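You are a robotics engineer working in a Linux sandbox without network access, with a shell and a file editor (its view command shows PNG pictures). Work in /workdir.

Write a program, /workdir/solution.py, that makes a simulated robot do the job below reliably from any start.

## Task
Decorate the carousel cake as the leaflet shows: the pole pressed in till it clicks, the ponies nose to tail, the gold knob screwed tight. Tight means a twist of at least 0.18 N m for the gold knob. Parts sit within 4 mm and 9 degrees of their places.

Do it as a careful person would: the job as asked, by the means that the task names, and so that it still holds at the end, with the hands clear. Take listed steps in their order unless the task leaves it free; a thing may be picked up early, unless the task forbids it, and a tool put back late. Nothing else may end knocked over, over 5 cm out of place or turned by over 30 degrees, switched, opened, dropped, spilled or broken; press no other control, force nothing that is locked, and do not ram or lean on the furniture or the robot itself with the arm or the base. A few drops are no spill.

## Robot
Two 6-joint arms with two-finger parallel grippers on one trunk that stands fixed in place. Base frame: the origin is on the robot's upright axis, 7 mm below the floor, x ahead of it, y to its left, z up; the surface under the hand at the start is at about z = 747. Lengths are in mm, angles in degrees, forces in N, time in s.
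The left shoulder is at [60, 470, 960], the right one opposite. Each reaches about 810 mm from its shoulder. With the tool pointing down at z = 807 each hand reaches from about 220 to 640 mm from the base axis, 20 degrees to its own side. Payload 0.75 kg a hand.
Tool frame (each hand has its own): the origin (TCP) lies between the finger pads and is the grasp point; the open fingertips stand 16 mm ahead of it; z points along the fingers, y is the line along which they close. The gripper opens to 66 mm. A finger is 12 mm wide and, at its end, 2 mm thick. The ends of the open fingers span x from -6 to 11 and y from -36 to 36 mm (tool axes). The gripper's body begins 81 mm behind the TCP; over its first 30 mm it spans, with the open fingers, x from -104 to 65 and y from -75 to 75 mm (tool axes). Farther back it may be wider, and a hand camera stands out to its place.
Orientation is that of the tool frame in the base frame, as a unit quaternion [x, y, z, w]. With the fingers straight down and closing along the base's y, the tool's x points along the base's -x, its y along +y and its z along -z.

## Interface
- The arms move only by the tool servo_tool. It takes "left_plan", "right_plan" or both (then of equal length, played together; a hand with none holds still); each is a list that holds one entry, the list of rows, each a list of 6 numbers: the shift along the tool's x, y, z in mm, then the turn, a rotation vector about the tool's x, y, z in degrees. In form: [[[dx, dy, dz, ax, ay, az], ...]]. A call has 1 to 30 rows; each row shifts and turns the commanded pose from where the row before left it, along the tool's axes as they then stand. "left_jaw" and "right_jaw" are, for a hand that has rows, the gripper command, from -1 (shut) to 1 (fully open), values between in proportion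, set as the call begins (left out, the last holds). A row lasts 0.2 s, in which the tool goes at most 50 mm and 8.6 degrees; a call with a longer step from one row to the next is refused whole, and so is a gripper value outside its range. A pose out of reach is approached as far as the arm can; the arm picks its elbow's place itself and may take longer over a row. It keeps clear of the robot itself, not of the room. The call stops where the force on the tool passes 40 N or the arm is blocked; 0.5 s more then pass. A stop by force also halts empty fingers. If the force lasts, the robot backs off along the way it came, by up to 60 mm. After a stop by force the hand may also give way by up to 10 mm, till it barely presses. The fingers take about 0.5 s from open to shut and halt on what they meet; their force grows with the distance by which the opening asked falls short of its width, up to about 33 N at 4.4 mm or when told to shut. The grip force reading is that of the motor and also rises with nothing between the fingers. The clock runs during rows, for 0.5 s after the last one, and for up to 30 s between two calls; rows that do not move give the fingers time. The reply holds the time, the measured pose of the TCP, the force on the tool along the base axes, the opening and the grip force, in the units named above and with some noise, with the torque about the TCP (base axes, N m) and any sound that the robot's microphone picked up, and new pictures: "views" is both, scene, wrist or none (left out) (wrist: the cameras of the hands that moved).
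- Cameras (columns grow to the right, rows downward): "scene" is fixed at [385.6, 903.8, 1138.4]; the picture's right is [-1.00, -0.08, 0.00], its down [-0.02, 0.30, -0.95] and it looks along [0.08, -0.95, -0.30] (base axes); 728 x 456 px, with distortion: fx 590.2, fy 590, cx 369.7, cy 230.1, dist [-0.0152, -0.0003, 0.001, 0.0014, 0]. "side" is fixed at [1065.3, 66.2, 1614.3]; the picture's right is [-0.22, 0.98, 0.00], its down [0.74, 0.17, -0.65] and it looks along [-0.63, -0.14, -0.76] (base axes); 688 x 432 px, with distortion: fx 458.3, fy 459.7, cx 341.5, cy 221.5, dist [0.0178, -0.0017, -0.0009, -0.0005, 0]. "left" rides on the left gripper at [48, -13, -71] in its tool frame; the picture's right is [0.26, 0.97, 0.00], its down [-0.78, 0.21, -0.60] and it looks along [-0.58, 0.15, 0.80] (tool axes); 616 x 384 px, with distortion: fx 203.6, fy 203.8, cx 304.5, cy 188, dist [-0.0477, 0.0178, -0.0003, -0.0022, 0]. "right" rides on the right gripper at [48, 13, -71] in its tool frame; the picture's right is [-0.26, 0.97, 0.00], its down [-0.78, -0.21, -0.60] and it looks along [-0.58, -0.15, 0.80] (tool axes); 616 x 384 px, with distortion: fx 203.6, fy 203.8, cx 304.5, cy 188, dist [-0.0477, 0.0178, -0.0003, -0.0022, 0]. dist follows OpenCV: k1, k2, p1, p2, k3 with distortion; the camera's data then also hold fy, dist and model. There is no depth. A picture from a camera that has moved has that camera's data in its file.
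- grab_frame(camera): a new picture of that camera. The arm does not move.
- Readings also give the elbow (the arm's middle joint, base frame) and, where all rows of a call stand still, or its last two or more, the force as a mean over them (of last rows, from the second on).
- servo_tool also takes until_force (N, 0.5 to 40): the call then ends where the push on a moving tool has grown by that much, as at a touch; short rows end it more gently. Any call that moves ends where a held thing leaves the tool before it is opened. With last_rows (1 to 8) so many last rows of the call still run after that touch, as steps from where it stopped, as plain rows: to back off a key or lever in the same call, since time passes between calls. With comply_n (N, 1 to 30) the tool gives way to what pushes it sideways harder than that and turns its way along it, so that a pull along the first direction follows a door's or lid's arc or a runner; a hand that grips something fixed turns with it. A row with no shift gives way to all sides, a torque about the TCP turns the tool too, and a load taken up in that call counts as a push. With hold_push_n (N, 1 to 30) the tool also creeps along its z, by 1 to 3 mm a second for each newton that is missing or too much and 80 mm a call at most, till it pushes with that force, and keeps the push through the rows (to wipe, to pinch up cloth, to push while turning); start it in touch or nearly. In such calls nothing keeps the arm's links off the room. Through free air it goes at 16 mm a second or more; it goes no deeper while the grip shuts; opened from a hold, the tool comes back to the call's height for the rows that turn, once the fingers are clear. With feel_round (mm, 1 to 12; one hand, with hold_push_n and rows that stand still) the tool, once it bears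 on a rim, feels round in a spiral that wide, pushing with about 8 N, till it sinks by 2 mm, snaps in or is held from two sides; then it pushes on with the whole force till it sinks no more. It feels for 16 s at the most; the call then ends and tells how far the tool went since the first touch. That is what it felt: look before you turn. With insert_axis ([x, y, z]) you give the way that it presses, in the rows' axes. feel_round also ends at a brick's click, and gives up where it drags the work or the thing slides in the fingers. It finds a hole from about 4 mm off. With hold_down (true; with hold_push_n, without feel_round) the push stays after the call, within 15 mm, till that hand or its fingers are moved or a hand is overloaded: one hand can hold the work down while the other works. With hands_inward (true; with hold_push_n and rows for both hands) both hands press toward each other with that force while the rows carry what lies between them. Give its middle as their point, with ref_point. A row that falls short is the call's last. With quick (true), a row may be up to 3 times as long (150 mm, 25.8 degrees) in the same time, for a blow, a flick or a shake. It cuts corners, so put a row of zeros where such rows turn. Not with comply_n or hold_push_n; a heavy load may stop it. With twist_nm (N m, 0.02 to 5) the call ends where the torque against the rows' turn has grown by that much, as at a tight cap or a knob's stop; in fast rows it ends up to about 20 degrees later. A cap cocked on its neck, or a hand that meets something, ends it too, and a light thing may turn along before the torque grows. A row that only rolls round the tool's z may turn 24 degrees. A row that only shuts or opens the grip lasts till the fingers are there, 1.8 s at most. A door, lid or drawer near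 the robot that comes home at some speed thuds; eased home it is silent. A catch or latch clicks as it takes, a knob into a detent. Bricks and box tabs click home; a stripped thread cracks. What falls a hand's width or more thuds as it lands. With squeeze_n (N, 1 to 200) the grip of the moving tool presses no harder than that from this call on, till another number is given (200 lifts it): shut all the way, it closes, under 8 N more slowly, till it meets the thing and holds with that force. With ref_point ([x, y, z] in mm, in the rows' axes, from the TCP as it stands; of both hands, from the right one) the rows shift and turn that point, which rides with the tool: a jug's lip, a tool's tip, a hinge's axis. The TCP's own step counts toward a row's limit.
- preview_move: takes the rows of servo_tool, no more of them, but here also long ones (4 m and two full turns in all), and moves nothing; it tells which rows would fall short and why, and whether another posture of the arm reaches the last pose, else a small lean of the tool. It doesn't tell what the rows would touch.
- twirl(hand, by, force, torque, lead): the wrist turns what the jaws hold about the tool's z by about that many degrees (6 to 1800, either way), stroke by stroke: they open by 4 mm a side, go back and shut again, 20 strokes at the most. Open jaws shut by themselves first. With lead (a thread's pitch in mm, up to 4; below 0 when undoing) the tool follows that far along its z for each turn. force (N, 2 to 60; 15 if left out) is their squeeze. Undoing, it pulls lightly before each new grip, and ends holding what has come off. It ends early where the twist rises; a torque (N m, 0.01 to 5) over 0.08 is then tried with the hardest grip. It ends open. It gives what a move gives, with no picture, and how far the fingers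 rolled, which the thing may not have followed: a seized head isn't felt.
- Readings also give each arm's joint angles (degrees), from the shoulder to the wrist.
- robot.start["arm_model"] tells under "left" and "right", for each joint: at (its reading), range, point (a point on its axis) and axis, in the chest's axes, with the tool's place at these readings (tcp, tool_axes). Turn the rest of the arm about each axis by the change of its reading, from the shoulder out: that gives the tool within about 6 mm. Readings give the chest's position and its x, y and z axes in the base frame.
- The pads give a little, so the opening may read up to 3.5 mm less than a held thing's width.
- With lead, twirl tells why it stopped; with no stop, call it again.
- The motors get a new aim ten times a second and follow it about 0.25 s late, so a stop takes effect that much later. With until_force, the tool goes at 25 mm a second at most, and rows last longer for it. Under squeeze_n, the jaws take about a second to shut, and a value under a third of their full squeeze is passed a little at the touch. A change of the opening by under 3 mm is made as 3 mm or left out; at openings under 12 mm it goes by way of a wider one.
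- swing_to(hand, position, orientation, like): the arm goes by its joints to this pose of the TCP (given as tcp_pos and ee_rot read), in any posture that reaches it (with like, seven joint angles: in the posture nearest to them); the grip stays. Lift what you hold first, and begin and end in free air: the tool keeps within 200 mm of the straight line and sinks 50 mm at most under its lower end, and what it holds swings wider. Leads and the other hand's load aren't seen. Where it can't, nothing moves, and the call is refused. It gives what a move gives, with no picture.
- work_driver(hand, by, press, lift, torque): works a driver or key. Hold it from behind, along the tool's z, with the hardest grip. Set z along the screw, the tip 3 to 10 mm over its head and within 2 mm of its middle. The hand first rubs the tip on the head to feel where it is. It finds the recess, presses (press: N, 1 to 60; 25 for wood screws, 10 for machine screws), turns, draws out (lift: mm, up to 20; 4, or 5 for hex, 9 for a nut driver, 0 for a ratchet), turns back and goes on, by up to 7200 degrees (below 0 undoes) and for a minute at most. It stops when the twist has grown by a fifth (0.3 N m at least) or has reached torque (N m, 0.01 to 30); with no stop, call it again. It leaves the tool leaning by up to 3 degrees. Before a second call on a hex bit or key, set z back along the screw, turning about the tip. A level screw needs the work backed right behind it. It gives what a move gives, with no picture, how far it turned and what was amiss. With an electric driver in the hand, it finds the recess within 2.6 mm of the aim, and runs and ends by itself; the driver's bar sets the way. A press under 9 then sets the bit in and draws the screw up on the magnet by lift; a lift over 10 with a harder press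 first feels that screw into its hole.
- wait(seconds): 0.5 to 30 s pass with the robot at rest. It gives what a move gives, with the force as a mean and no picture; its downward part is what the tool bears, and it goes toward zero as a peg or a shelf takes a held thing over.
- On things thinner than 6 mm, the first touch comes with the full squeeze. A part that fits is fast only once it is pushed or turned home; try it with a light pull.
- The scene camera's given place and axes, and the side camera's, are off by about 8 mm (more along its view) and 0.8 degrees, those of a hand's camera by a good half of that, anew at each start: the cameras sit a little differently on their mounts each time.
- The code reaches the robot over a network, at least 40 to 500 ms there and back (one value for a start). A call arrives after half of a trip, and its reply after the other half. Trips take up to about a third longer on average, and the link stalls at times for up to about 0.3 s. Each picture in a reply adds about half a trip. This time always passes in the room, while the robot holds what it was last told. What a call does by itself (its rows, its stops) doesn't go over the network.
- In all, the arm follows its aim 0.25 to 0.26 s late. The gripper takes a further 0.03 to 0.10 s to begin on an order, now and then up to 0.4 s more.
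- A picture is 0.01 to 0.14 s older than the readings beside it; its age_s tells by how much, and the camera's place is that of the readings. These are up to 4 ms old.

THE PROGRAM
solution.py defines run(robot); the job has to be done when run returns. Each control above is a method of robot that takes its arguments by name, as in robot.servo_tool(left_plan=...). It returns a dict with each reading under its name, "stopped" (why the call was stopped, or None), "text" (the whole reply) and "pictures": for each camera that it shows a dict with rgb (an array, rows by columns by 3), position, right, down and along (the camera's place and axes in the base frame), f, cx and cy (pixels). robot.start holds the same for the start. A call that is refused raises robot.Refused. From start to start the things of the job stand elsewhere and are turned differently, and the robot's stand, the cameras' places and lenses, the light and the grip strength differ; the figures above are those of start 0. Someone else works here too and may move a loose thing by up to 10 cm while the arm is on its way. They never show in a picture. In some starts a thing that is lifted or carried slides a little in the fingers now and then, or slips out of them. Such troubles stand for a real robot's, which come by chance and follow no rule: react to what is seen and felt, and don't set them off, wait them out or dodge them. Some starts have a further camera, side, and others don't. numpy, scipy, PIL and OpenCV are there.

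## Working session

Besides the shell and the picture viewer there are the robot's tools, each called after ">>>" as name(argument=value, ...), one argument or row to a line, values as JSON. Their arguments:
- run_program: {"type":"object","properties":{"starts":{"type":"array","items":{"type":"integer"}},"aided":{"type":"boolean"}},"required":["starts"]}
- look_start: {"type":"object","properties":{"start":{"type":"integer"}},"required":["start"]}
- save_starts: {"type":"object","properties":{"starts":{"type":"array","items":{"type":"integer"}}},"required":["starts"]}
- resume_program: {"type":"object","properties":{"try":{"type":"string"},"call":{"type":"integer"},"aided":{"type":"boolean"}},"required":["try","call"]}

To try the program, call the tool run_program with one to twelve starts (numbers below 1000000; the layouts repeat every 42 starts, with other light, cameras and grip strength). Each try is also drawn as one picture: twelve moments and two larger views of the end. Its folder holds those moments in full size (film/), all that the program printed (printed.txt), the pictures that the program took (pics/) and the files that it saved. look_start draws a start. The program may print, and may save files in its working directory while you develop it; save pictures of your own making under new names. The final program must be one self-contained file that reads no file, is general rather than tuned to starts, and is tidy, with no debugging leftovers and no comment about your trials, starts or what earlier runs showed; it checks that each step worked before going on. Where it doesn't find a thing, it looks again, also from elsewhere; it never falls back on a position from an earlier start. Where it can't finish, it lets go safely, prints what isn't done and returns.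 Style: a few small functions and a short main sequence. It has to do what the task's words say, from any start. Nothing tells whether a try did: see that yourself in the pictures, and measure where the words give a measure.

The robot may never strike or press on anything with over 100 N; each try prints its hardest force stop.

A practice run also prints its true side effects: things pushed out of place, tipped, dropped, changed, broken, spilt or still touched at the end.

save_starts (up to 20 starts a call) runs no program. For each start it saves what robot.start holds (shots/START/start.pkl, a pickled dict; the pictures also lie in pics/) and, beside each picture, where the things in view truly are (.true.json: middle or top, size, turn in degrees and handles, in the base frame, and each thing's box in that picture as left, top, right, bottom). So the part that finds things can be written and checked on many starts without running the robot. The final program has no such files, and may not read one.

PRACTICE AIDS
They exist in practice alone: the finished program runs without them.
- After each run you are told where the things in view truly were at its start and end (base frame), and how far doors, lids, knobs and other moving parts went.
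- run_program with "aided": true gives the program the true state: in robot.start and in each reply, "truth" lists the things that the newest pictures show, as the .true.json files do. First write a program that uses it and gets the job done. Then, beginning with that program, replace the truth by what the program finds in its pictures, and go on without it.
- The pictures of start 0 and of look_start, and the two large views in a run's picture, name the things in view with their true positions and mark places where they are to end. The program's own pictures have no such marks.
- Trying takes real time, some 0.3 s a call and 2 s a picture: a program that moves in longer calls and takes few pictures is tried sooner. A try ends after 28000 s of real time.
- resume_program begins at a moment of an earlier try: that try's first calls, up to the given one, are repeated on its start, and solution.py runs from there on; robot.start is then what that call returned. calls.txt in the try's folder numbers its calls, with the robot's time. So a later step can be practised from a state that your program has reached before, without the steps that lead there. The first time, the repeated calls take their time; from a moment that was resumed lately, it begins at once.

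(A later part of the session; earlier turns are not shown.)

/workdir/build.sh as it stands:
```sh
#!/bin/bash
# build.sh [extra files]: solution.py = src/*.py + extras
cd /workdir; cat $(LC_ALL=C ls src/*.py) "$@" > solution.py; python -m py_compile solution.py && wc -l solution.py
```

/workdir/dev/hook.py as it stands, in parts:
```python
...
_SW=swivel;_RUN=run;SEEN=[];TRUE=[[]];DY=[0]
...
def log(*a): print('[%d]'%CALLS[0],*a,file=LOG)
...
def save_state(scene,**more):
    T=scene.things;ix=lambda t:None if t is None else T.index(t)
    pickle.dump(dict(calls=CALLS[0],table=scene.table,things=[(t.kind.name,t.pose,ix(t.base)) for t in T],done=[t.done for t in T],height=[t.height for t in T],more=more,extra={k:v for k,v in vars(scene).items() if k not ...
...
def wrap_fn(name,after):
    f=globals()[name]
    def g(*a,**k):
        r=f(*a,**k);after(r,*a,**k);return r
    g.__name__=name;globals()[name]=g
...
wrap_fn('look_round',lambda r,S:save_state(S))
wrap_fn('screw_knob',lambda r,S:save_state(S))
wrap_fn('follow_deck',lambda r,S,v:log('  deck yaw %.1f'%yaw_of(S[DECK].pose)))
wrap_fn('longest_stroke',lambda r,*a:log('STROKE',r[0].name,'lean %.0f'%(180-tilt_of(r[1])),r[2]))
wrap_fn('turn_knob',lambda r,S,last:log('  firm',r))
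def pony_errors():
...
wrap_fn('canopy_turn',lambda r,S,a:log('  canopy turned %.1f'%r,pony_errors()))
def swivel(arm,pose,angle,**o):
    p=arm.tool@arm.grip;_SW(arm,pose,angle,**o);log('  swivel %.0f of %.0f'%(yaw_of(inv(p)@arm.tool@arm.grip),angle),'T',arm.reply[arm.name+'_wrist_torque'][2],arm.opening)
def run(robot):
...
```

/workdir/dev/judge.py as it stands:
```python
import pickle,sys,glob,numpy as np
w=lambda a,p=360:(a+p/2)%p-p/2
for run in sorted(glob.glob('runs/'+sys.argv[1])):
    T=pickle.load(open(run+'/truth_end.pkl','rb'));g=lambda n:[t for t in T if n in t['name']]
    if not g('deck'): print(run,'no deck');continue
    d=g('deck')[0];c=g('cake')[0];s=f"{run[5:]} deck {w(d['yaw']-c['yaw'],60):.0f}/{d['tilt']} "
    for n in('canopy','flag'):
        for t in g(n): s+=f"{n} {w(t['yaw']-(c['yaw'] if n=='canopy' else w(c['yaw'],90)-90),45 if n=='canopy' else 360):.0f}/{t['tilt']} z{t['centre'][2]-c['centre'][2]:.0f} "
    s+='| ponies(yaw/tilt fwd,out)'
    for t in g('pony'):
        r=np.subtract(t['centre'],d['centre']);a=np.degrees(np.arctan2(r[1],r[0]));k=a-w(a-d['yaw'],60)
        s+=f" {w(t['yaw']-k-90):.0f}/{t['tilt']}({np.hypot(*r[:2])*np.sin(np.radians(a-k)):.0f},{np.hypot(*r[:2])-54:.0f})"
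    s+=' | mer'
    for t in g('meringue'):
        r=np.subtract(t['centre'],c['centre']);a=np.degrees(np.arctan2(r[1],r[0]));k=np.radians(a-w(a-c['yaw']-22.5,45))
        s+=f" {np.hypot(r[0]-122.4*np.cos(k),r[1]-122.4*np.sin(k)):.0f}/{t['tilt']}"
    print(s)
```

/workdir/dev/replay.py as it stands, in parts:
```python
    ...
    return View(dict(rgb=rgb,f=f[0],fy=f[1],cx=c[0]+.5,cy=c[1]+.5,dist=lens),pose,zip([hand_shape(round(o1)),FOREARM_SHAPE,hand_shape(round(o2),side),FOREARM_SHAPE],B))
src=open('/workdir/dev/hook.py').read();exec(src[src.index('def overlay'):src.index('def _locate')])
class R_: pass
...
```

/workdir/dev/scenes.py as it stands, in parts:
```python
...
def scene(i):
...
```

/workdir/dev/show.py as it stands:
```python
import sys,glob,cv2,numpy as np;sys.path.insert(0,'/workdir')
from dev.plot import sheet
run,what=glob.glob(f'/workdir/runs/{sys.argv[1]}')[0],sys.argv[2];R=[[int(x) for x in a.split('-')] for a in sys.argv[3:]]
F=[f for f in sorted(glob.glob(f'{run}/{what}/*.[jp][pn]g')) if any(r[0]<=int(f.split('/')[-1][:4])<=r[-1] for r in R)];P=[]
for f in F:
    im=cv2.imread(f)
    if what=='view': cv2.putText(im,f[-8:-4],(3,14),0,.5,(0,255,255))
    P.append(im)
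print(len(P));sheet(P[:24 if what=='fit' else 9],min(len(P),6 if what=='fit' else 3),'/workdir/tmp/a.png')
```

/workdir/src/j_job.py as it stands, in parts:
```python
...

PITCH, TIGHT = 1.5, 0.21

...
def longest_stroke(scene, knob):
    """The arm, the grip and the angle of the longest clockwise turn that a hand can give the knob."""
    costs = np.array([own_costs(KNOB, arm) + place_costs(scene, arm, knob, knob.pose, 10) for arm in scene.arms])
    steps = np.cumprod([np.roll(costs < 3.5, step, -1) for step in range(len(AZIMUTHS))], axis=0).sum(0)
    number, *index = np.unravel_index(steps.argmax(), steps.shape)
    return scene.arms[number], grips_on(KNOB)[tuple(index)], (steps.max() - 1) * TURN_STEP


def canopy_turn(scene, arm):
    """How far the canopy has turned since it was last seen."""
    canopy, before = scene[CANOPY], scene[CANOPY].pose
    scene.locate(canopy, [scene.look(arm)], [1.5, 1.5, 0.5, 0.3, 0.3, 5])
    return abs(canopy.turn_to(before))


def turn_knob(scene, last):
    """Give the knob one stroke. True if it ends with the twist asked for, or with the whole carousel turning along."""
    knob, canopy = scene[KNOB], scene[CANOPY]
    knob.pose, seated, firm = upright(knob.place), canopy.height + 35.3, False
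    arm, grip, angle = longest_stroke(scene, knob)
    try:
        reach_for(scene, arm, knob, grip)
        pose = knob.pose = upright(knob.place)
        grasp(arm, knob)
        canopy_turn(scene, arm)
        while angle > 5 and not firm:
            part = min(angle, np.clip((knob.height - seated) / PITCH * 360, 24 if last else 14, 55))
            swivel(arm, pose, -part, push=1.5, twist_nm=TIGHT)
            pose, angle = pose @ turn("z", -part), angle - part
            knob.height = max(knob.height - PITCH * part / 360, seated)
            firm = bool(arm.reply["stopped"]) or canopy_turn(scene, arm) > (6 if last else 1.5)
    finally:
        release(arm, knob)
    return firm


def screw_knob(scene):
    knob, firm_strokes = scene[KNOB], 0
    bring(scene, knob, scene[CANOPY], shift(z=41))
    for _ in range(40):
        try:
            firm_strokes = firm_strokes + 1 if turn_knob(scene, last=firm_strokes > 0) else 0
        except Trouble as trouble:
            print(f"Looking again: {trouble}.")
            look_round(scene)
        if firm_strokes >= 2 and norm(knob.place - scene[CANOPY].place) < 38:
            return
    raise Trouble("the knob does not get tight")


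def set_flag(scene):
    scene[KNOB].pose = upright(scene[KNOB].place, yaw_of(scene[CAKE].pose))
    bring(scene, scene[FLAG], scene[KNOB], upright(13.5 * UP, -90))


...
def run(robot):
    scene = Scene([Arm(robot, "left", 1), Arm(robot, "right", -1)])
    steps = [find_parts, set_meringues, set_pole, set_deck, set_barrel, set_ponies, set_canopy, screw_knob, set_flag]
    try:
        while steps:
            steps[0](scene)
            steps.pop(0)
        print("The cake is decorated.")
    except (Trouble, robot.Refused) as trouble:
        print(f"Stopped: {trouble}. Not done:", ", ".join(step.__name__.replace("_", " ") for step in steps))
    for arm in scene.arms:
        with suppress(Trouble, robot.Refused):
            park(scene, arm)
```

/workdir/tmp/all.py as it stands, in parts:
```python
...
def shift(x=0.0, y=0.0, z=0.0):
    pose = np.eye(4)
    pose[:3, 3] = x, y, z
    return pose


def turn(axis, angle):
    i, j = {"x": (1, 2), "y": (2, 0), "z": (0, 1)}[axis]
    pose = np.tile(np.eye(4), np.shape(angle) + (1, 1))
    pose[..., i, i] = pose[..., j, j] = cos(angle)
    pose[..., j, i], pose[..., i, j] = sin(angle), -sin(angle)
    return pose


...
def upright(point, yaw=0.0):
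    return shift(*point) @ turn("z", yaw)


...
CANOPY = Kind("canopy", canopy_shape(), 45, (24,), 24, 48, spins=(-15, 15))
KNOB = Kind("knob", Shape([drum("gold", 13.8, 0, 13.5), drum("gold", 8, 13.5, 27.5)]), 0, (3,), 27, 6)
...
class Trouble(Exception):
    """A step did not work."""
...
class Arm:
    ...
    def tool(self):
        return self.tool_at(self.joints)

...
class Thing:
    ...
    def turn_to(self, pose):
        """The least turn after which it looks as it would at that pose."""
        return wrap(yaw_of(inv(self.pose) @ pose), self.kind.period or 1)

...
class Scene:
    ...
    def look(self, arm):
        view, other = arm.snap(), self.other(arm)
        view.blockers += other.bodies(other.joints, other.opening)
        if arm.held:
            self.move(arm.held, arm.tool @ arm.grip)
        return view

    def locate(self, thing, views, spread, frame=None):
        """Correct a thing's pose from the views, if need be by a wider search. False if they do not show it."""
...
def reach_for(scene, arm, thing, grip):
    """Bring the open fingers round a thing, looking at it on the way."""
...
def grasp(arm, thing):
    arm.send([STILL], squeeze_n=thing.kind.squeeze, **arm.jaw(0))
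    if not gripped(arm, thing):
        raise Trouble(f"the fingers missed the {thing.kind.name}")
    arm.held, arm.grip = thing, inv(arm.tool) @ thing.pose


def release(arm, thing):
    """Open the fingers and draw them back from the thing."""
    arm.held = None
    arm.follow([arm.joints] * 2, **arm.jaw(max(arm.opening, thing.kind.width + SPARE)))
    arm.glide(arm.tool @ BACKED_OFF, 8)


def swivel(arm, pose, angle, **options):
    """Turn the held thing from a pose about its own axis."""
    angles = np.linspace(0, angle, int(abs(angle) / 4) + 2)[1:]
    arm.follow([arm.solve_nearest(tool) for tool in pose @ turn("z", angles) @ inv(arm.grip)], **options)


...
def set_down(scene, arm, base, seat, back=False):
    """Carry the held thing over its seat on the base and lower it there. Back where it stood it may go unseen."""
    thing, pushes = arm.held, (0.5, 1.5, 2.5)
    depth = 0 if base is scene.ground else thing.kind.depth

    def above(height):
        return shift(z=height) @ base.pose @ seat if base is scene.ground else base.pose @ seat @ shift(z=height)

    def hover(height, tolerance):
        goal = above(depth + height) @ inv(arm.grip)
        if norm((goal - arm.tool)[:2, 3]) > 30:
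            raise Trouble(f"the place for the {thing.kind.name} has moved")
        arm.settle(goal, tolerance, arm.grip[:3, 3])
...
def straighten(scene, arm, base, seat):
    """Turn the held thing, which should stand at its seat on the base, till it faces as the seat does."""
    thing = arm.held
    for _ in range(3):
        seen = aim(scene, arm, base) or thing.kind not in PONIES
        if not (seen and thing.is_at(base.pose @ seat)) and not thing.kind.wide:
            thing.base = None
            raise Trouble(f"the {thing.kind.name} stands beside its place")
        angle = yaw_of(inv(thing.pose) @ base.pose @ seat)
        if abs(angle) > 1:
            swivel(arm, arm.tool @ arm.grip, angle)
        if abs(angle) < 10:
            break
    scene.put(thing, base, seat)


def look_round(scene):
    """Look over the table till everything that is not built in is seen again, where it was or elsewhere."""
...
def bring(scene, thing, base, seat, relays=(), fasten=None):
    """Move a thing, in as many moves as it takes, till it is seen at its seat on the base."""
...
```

>>> resume_program(
  try="035_start21",
  call=929,
  aided=true,
)

```text
start 21: the program ran to its end; ended at 2086 s after 128 calls; force stops 0; side effects: none; picture: runs/041_start21/film.png
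truly, at the start (base frame, mm): carousel ring cake middle [448.0, -73.0, 791.0], turned -91.0 degrees; carousel deck middle [533.0, 174.0, 755.0], turned -93.0 degrees; carousel barrel middle [411.0, -545.0, 782.0], turned 78.0 degrees; white sugar pony middle [534.0, -279.0, 791.0], turned -94.0 degrees; pink sugar pony middle [473.0, -353.0, 791.0], turned -94.0 degrees; white sugar pony middle [524.0, -434.0, 791.0], turned -94.0 degrees; pink sugar pony middle [529.0, -356.0, 791.0], turned -94.0 degrees; white sugar pony middle [468.0, -431.0, 791.0], turned -94.0 degrees; pink sugar pony middle [478.0, -275.0, 791.0], turned -94.0 degrees; striped canopy middle [340.0, 193.0, 765.0], turned -88.0 degrees; blue flag middle [658.0, 336.0, 778.0], turned -65.0 degrees; pink meringue middle [296.0, -244.0, 761.0], turned -83.0 degrees; yellow meringue middle [384.0, -304.0, 761.0], turned -87.0 degrees; pink meringue middle [396.0, -398.0, 761.0], turned -137.0 degrees; yellow meringue middle [685.0, -274.0, 761.0], turned -164.0 degrees; pink meringue middle [333.0, -326.0, 761.0], turned -111.0 degrees
truly, at the end (base frame, mm): carousel ring cake middle [425.0, -67.0, 791.0], turned -89.0 degrees; carousel deck middle [425.0, -67.0, 857.0], turned -168.0 degrees; carousel barrel middle [425.0, -67.0, 901.0], turned -87.0 degrees; pink sugar pony middle [467.0, -105.0, 892.0], turned 52.0 degrees; white sugar pony middle [413.0, -123.0, 892.0], turned -8.0 degrees; pink sugar pony middle [371.0, -84.0, 892.0], turned -83.0 degrees; white sugar pony middle [476.0, -59.0, 892.0], turned 102.0 degrees; pink sugar pony middle [439.0, -21.0, 892.0], turned 178.0 degrees; striped canopy middle [425.0, -67.0, 954.0], turned 121.0 degrees; blue flag middle [658.0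, 336.0, 778.0], turned -65.0 degrees; pink meringue middle [380.0, -181.0, 773.0], turned 59.0 degrees; yellow meringue middle [538.0, -17.0, 773.0], turned -22.0 degrees; pink meringue middle [470.0, 48.0, 773.0], turned -125.0 degrees; yellow meringue middle [376.0, 45.0, 773.0], turned 34.0 degrees; pink meringue middle [539.0, -112.0, 773.0], turned 123.0 degrees; yellow meringue middle [474.0, -180.0, 773.0], turned 30.0 degrees
4 went -29  T 0.07 0.2 26.2 24.8 canopy 8+13 -1,3,3,.,4,-1 -1,3,3,.,4,-1
4 went -30  T 0.1 0.26 26.6 26.6 canopy 0+19 -1,3,3,.,3,-1 -1,4,4,.,5,0
4 went -25 STOP T -0.07 -0.18 26.6 25.2 canopy 0+12 -1,4,4,.,5,0 -2,3,3,.,4,-1
4 went -29  T 0.11 0.21 26.9 26.9 canopy 0+21 -1,4,4,.,5,0 -1,5,5,.,8,0
4 went -17 STOP T -0.16 -0.21 25.5 25.5 canopy 0+13 -1,5,5,.,8,0 -2,5,6,.,9,1
7 went -22 STOP T 0.02 -0.22 26.6 24.8 canopy 0+4 -2,5,6,.,9,1 -3,6,6,.,10,1
7 went -30  T -0.05 0.14 26.9 25.2 canopy 0+10 -3,6,6,.,11,1 -4,7,7,.,14,1
7 went -3 STOP T -0.03 -0.19 26.6 26.6 canopy 0+1 -4,7,7,.,14,1 -5,8,8,.,15,1
2.5 went -2 STOP T 0.06 -0.17 26.6 26.2 canopy 0+2 -5,8,8,.,15,1 -5,9,9,.,15,2
2.5 went -2 STOP T 0.07 -0.13 26.2 26.2 canopy 0+3 -5,9,9,.,15,2 -5,9,9,.,15,2
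2.5 went -4 STOP T 0.14 -0.12 25.5 25.5 canopy 0+4 -5,9,9,.,15,2 -5,10,10,.,16,2
```

```bash
cd /workdir && python dev/flute.py '041*' 930 1300 | awk '{printf "%s c%s f%s%s h%s | ", $1,$5,$7,$8,$NF; if(NR%2==0) print ""}'
```

```text
939 c-23.1 f13(62) h35.35 | 941 c-35.9 f22(71) h35.30 | 
954 c-36.0 f24(34) h35.36 | 956 c-55.1 f22(44) h35.44 | 
964 c-55.1 f22(82) h35.43 | 966 c-67.1 f9(71) h35.41 | 
974 c-67.2 f11(70) h35.39 | 976 c-88.5 f18(84) h35.36 | 
985 c-88.5 f21(44) h35.23 | 987 c-101.8 f6(60) h35.32 | 
995 c-101.7 f8(23) h35.33 | 997 c-106.1 f1(52) h35.25 | 
1005 c-106.1 f1(38) h35.33 | 1007 c-116.2 f22(57) h35.20 | 
1018 c-116.2 f19(47) h35.32 | 1020 c-117.5 f17(26) h35.36 | 
1031 c-117.5 f18(43) h35.37 | 1033 c-119.8 f15(52) h35.39 | 
1042 c-119.9 f17(38) h35.36 | 1044 c-122.8 f13(37) h35.45 | 
1053 c-123.0 f12(64) h35.40 | 1055 c-126.8 f9(49) h35.43 | 
```

```bash
cd /workdir && python dev/judge.py '035*' | sed 's/| mer.*//; s/ponies(yaw.tilt fwd,out)//'; grep "DONE .* pony" runs/035_start2[01]/log.txt | cut -d: -f2 | cut -c1-80
```

```text
035_start12 deck 15/0 canopy -15/0 z164 flag 0/7 z221 |  -1/8(5,-3) -3/8(5,3) -5/8(6,3) 0/8(6,2) 0/7(2,5) -1/8(-4,3) 
035_start14 deck 17/0 canopy -15/0 z163 flag 2/7 z220 |  -1/8(6,-2) -2/8(4,3) 1/8(5,3) -1/8(5,-1) -2/8(5,1) -3/8(6,2) 
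035_start17 deck 19/0 canopy -14/0 z163 flag 4/8 z220 |  0/8(5,2) -2/8(4,3) 1/7(5,1) 1/8(5,2) -2/8(0,5) -1/8(5,-2) 
035_start18 deck 13/0 canopy -17/0 z163 flag -1/8 z220 |  0/0(1,0) 3/7(-1,3) 2/8(5,3) -1/7(5,1) -2/8(-3,3) 1/8(6,-1) 
035_start19 deck 11/0 canopy -20/0 z163 flag 4/7 z221 |  0/8(5,3) 0/8(1,4) 0/8(5,3) 0/8(5,3) 1/7(5,1) 0/8(-3,-2) 
035_start20 deck 16/0 canopy -20/0 z163 flag 0/7 z220 |  -3/8(5,-2) 2/8(5,3) -1/7(2,5) 0/8(1,-5) 0/8(4,-2) -3/8(4,2) 
035_start21 deck 15/0 canopy -10/0 z164 flag 17/8 z221 |  -1/8(5,-3) 3/8(5,3) 3/8(6,3) -1/8(5,2) -2/8(-3,-2) 4/8(1,-5) 
035_start22 deck 12/0 canopy -19/0 z163 flag -1/8 z220 |  2/8(6,3) 1/8(5,2) -1/8(5,3) -3/8(5,3) 1/8(5,3) 2/8(6,-2) 
[626] DONE pink pony [1.6  0.93 1.02 0.2  5.06 1.15]
[650] DONE white pony [ 1.53 -0.76  0.52 -0.85  4.24  0.62]
[675] DONE white pony [ 1.36 -1.18  0.27  0.56  4.62 -0.81]
[704] DONE pink pony [ 1.37 -0.4   1.27  0.92  3.91 -1.23]
[726] DONE pink pony [ 0.84  0.3   0.28  0.53  0.78 -0.54]
[745] DONE white pony [ 0.16 -0.32  0.17  0.88  6.67 -2.29]
[547] DONE pink pony [0.82 0.39 0.24 0.12 0.7  0.27]
[574] DONE white pony [ 2.94 -0.44  1.25  3.37  3.39 -1.76]
[595] DONE white pony [ 0.6  -0.39  0.83 -0.39  0.33  2.36]
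[619] DONE pink pony [ 0.94 -0.4   0.5  -0.1   0.76  1.74]
[646] DONE pink pony [ 2.52 -1.04  0.69 -0.38  1.87 -0.13]
[750] DONE white pony [ 1.44 -0.42  0.68 -1.66  3.72  0.3 ]
```

```bash
cd /workdir && ./lg 035_start21 450 470; ./lg 035_start21 660 669; ./lg 035_start20 534 544; ./lg 035_start21 942 1100 'settle'
```

```text
[454] settle 1 calls 5 err [-0.1 -0.0 -0.8]
[455] grasp opening 3.8
[456] glide {} err [0.1 0.3 -1.4] F [-0.3, -0.3, -5.7] open 3.8
[460] settle 3 calls 2 err [0.7 -1.6 -3.5]
[461] locate pink pony 1 seen 0.8 d [-4.6 2.3 -0.9] dtilt 3.0 at [443.5 -23.2 869.7] tilt 3.3 yaw 151.5
[461] locate deck 1 seen 0.9 d [0.7 0.9 -0.7] dtilt 0.2 at [421.8 -70.3 844.6] tilt 0.3 yaw 1.2
[462] settle 0.9 calls 1 err [0.3 0.5 0.2]
[463] glide {'push': 0.5} err [3.5 0.8 6.3] F [5.7, 11.3, 8.3] open 3.8
[464] DECK truly -62
[464] glide {'push': 1.5} err [3.3 0.6 5.8] F [-0.5, 0.2, 7.5] open 3.8
[465] glide {'push': 2.5} err [3.2 0.8 5.6] F [0.3, 0.7, 8.3] open 3.8
[466] glide {} err [0.8 -1.2 -4.0] F [-1.9, -4.1, -5.0] open 3.8
[466] TROUBLE the pink pony does not go into its place
[467] glide {} err [-0.0 0.6 -0.5] F [-6.7, -9.1, -5.3] open 3.8
[664] settle 0.9 calls 7 err [-0.8 -0.4 0.2]
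[665] glide {'push': 0.5} err [1.7 3.6 6.2] F [-0.1, 0.4, 4.3] open 3.8
[666] glide {'push': 1.5} err [1.7 3.6 3.9] F [6.6, 9.0, 6.7] open 3.8
[667] glide {'push': 2.5} err [2.1 3.0 3.3] F [6.0, 9.3, 8.5] open 3.8
[668] glide {} err [1.9 0.8 1.8] F [-1.2, -1.9, -4.8] open 3.8
[668] TROUBLE the white pony does not go into its place
[669] glide {} err [0.8 -0.2 0.8] F [-0.5, -0.4, -4.9] open 3.8
[539] settle 0.9 calls 7 err [0.0 -0.9 2.6]
[540] glide {'push': 0.5} err [1.0 3.9 4.5] F [3.3, 5.7, 5.3] open 3.3
[541] DECK truly 7
[541] glide {'push': 1.5} err [-0.9 2.0 5.4] F [2.9, 5.4, 2.4] open 3.3
[542] glide {'push': 2.5} err [-1.2 2.1 3.4] F [5.2, 8.1, 3.4] open 3.3
[543] glide {} err [1.2 1.5 6.7] F [-11.9, -19.3, -4.0] open 3.3
[543] TROUBLE the pink pony does not go into its place
[544] glide {} err [1.1 -0.2 -2.3] F [-11.9, -18.1, -3.5] open 3.3
[942] glide {} err [-0.6 -1.2 2.6] F [12.6, 13.4, 4.9] open 37.4
[942] firm True
[942] PLAN flag 2 cost 3.4 left lean 42 h 43 from [648. 344. 746.] to knob [425. -70. 983.] turn -22
[945] locate flag 1 seen 0.8 d [-1.8 1.8 -0.5] dtilt 0.4 at [646.6 346.1 745.6] tilt 2.6 yaw -67.0
[949] grasp opening 3.5
[950] glide {} err [-1.7 -0.3 -3.6] F [1.0, -0.3, -5.3] open 3.5
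[952] locate flag 1 seen 0.9 d [1.7 -1.4 0.5] dtilt 1.6 at [426.8 -69.4 1009.5] tilt 1.7 yaw -89.0
[952] locate knob 1 seen 0.9 d [-2.3 0.8 0.6] dtilt 0.5 at [422.7 -68.7 969.3] tilt 0.5 yaw 1.2
[960] glide {'push': 0.5} err [-0.1 -0.2 -2.8] F [12.5, -15.8, 2.8] open 3.5
[961] glide {'push': 0.5} err [0.6 -1.2 1.1] F [9.0, -10.0, 8.4] open 3.5
[962] glide {'push': 1.5} err [-0.5 -0.3 1.0] F [-8.3, 11.2, -2.3] open 3.5
[963] glide {'push': 2.5} err [-0.2 -0.0 1.0] F [-5.2, 6.3, 1.2] open 3.5
[964] locate flag 1 seen 0.8 d [-0.1 0.2 0.] dtilt 0.2 at [422.0 -68.5 984.0] tilt 0.8 yaw -89.2
[964] locate knob 1 seen 0.8 d [-0.2 -0.0 0.7] dtilt 0.7 at [422.5 -68.8 969.4] tilt 1.0 yaw 1.2
[966] glide {} err [0.0 -0.2 3.2] F [10.2, -13.4, 2.8] open 14.3
[967] locate flag 1 seen 0.8 d [0.3 -0.4 0.3] dtilt 0.5 at [422.8 -69.0 982.4] tilt 0.6 yaw -89.0
[967] moved flag [-0.5 -2.3 -0.3 0.2 -0.5 -0.2]
[967] DONE flag [0.4 0.2 -0.4 0.1 0.4 -0.2]
[968] END 2442s cpu 260 mem 213
```

```bash
cd /workdir && python dev/show.py 035_start21 fit 945-967 461-461 657-657 && grep -h "locate .* pony\|locate deck" runs/035_start20/log.txt | awk -F'[][]' '$2>=525 && $2<=543' | cut -c1-140;  ./lg 035_start21 647 660
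```

```text
10
[532]   locate pink pony 1 seen 0.81  d [ 0.87 -0.07  0.39] dtilt 1.2 at [468.9   46.13 863.91] tilt 1.7 yaw 157.7
[532]   locate deck 1 seen 0.91  d [-0.14 -0.42 -0.54] dtilt 0.9 at [447.29  -1.78 830.81] tilt 0.7 yaw 7.8
[648] locate white pony 1 seen 0.8 d [-1.1 -1.5 0.4] dtilt 1.0 at [528.5 -279.9 747.2] tilt 4.1 yaw -94.3
[649] settle 2.5 calls 1 err [-0.7 2.2 -0.3]
[652] settle 1 calls 3 err [-0.0 0.4 -0.1]
[653] grasp opening 3.8
[654] glide {} err [-1.9 -0.7 -2.8] F [-0.2, 0.6, -4.5] open 3.8
[656] settle 3 calls 1 err [0.7 0.3 0.2]
[657] locate white pony 1 seen 0.8 d [-0.3 0.3 0.4] dtilt 0.9 at [390.3 -112.6 875.1] tilt 0.7 yaw -36.3
[657] locate deck 1 seen 0.9 d [-0.0 -0.0 -0.6] dtilt 0.1 at [421.1 -69.6 844.7] tilt 0.7 yaw -6.2
```

View /workdir/tmp/a.png

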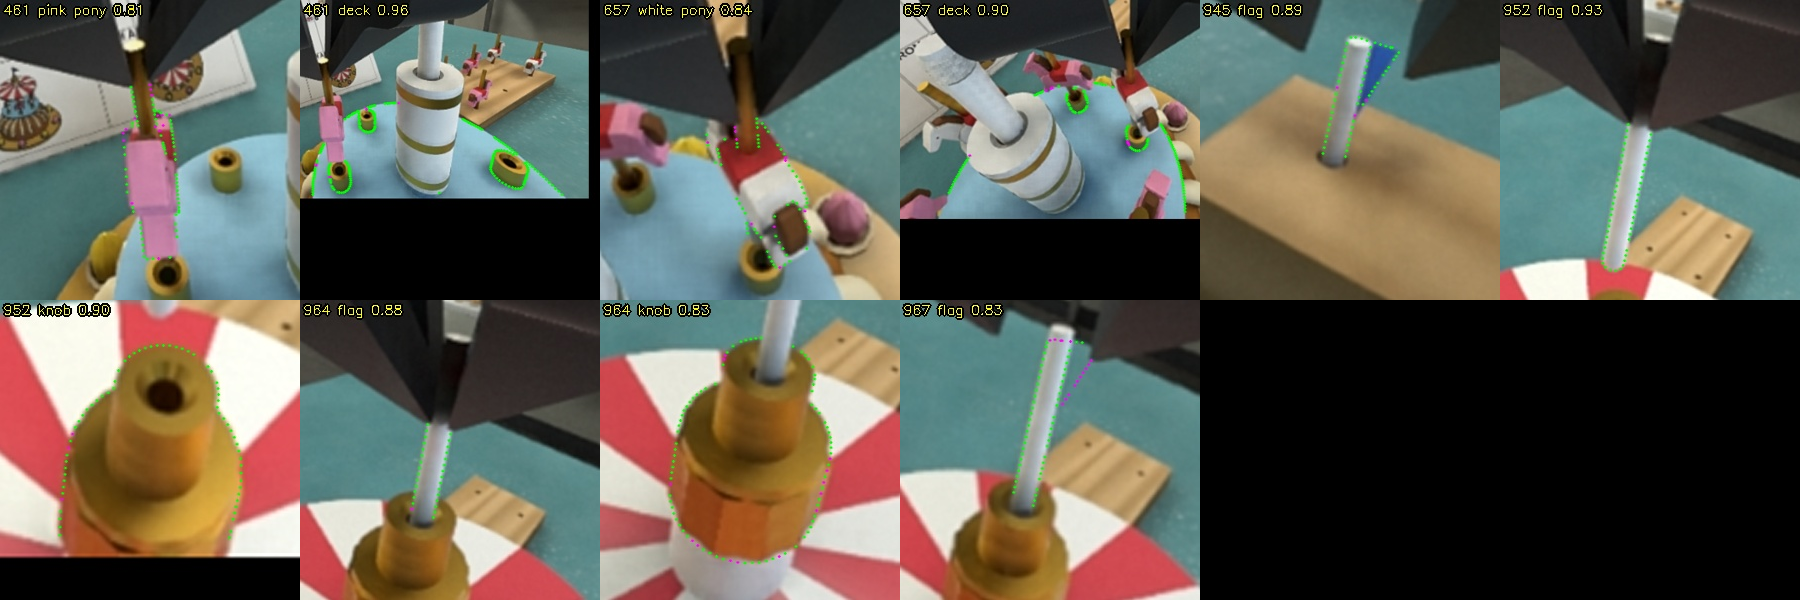

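```bash
cd /workdir && for r in runs/034* runs/035*; do awk -v r=$r '/DONE knob/{p=1} /firm True/{if(p==1)print r, s, n; p=2} p==1&&/swivel/{s+=$3} p==1&&/STROKE/{n=n" "$5"/"$6}' $r/log.txt; done | cut -c1-120
```

```text
runs/035_start12 -1445  49/142.5 49/142.5 42/142.5 42/142.5 42/142.5 42/142.5 42/142.5 42/142.5 42/142.5 42/142.5 35/142
runs/035_start14 -1452  0/322.5 0/322.5 0/322.5 0/322.5 0/322.5
runs/035_start17 -1458  49/150.0 49/150.0 35/142.5 35/142.5 35/142.5 35/142.5 35/142.5 35/142.5 35/142.5 42/142.5 42/142
runs/035_start18 -1462  0/322.5 0/322.5 7/322.5 7/322.5 7/322.5
runs/035_start19 -1450  14/330.0 14/330.0 14/330.0 14/330.0 14/330.0
runs/035_start20 -1443  49/135.0 49/135.0 49/135.0 49/135.0 42/135.0 42/135.0 49/135.0 42/135.0 42/135.0 49/142.5 49/142
runs/035_start21 -1476  0/322.5 0/322.5 0/322.5 0/322.5 0/322.5
runs/035_start22 -1453  0/322.5 7/172.5 7/180.0 7/180.0 7/180.0 7/187.5 7/180.0 7/187.5
```

```bash
cd /workdir && python - <<'E'
from dev.ed import sub
s=open('src/j_job.py').read()
a,b=s.index('def canopy_turn'),s.index('def set_flag')
s=s[:a]+'''def canopy_turn(scene, arm):
    """How far the canopy has turned clockwise since it was last seen."""
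    canopy, before = scene[CANOPY], scene[CANOPY].pose
    scene.locate(canopy, [scene.look(arm)], [1.5, 1.5, 0.5, 0.3, 0.3, 5])
    return (canopy.turn_to(before) + 10) % CANOPY.period - 10


def turn_knob(scene, most, twist):
    """Give the knob one stroke of at most that angle, which ends once it drags the carousel along.

    Gives how far it did, and whether the stroke met that twist.
    """
    knob, seated, dragged, tight = scene[KNOB], scene[CANOPY].height + 35.2, 0, False
    knob.pose = upright(knob.place)
    arm, grip, angle = longest_stroke(scene, knob)
    try:
        reach_for(scene, arm, knob, grip)
        pose = knob.pose = upright(knob.place)
        grasp(arm, knob)
        angle, dragged = min(angle, most), canopy_turn(scene, arm)
        while angle > 5:
            part = min(angle, np.clip((knob.height - seated) / PITCH * 360, SHORT_STROKE, 55))
            swivel(arm, pose, -part, 2 if part <= SHORT_STROKE else 4, push=1.5, twist_nm=twist)
            pose, angle, tight = pose @ turn("z", -part), angle - part, bool(arm.reply["stopped"])
            knob.height = max(knob.height - PITCH * part / 360, seated)
            dragged += canopy_turn(scene, arm)
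            if tight or dragged > 2:
                break
    finally:
        release(arm, knob)
    return dragged, tight


def screw_knob(scene):
    """Screw the knob down. Its last quarter turn, in which it gets tight, takes the carousel along.

    Before that only twice the twist counts, as the fingers may begin a stroke twisting the other way.
    """
    knob, drags = scene[KNOB], []
    bring(scene, knob, scene[CANOPY], shift(z=41))
    for _ in range(40):
        seated = len(drags) and knob.height < scene[CANOPY].height + 35.6
        left = 0 if len(drags) > 8 else 88 - sum(drags)
        try:
            dragged, tight = turn_knob(scene, np.clip(left, 12, SHORT_STROKE) if seated else 360,
                                       TIGHT if left < 8 else 2 * TIGHT)
        except Trouble as trouble:
            print(f"Looking again: {trouble}.")
            look_round(scene)
            continue
        drags += [dragged] * (seated or dragged > 2)
        if tight and norm(knob.place - scene[CANOPY].place) < 38:
            return
    raise Trouble("the knob does not get tight")


'''+s[b:]
s=s.replace("PITCH, TIGHT = 1.5, 0.21","PITCH, TIGHT, SHORT_STROKE = 1.5, 0.2, 24")
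open('src/j_job.py','w').write(s)
sub('src/i_*','''def swivel(arm, pose, angle, **options):
    """Turn the held thing from a pose about its own axis."""
    angles = np.linspace(0, angle, int(abs(angle) / 4) + 2)[1:]''','''def swivel(arm, pose, angle, step=4, **options):
    """Turn the held thing from a pose about its own axis."""
    angles = np.linspace(0, angle, int(abs(angle) / step) + 2)[1:]''')
sub('src/i_*','''    thing, pushes = arm.held, (0.5, 1.5, 2.5)
    depth = 0 if base is scene.ground else thing.kind.depth
''','''    thing = arm.held
    depth = 0 if base is scene.ground else thing.kind.depth
    pushes = (0.5, 1.5, 2.5) + (4, 5.5) * (depth > 5)
''')
sub('dev/hook.py',"def swivel(arm,pose,angle,**o):\n    p=arm.tool@arm.grip;_SW(arm,pose,angle,**o)","def swivel(arm,pose,angle,*a,**o):\n    p=arm.tool@arm.grip;_SW(arm,pose,angle,*a,**o)")
sub('dev/hook.py',"lambda r,S,last:log('  firm',r)","lambda r,S,*a:log('  stroke %.0f %s'%r,'most %.0f twist %.2f'%a)")
E
```

```text
(no output)
```

```bash
cd /workdir && python - <<'E'
s=open('src/j_job.py').read()
a,b=s.index('def turn_knob'),s.index('def set_flag')
s=s[:a]+'''def wind(scene, arm, pose, angle, twist):
    """Turn the held knob from a pose by that angle, but no farther once it drags the carousel along.

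    Gives how far it dragged it, and whether it met that twist.
    """
    knob, seated, tight = scene[KNOB], scene[CANOPY].height + 35.2, False
    dragged = canopy_turn(scene, arm)
    while angle > 5:
        part = min(angle, np.clip((knob.height - seated) / PITCH * 360, SHORT_STROKE, 55))
        swivel(arm, pose, -part, 2 if part <= SHORT_STROKE else 4, push=1.5, twist_nm=twist)
        pose, angle, tight = pose @ turn("z", -part), angle - part, bool(arm.reply["stopped"])
        knob.height = max(knob.height - PITCH * part / 360, seated)
        dragged += canopy_turn(scene, arm)
        if tight or dragged > 2:
            break
    return dragged, tight


def turn_knob(scene, angle, twist):
    """Take the knob anew, wind it as far as the arm allows, and let go."""
    knob = scene[KNOB]
    knob.pose = upright(knob.place)
    arm, grip, most = longest_stroke(scene, knob)
    try:
        reach_for(scene, arm, knob, grip)
        pose = knob.pose = upright(knob.place)
        grasp(arm, knob)
        result = wind(scene, arm, pose, min(angle, most), twist)
        release(arm, knob)
        return result
    except Trouble as trouble:
        print(f"Looking again: {trouble}.")
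        release(arm, knob)
        look_round(scene)
        return 0, False


def screw_knob(scene):
    bring(scene, scene[KNOB], scene[CANOPY], shift(z=41))
    for _ in range(30):
        dragged, tight = turn_knob(scene, 360, TIGHT)
        if (tight or dragged > 2) and norm(scene[KNOB].place - scene[CANOPY].place) < 38:
            return
    raise Trouble("the knob does not go down")


def tighten_knob(scene):
    """The twist grows over a last quarter turn, which takes the carousel along.

    Before its end only twice the twist counts, since a fresh grip may begin by twisting the other way.
    """
    left = 82
    for stroke in range(12):
        twist = TIGHT if left < 8 or stroke > 7 else 2 * TIGHT
        dragged, tight = turn_knob(scene, np.clip(left, 12, SHORT_STROKE), twist)
        left -= dragged
        if tight:
            return
    print("The knob may not be tight: the hand never felt the twist asked for.")


'''+s[b:]
s=s.replace('''    steps = [find_parts, set_meringues, set_pole, set_deck, set_barrel, set_ponies, set_canopy, screw_knob, set_flag]
''','''    steps = [find_parts, set_meringues, set_pole, set_deck, set_barrel, set_ponies, set_canopy, screw_knob,
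             tighten_knob, set_flag]
''')
open('src/j_job.py','w').write(s)
from dev.ed import sub
sub('dev/hook.py',"wrap_fn('screw_knob',lambda r,S:save_state(S))","wrap_fn('screw_knob',lambda r,S:save_state(S));wrap_fn('tighten_knob',lambda r,S:save_state(S))")
E
./build.sh dev/hook.py; cp solution.py tmp/solution_042.py
```

```text
1686 solution.py
```

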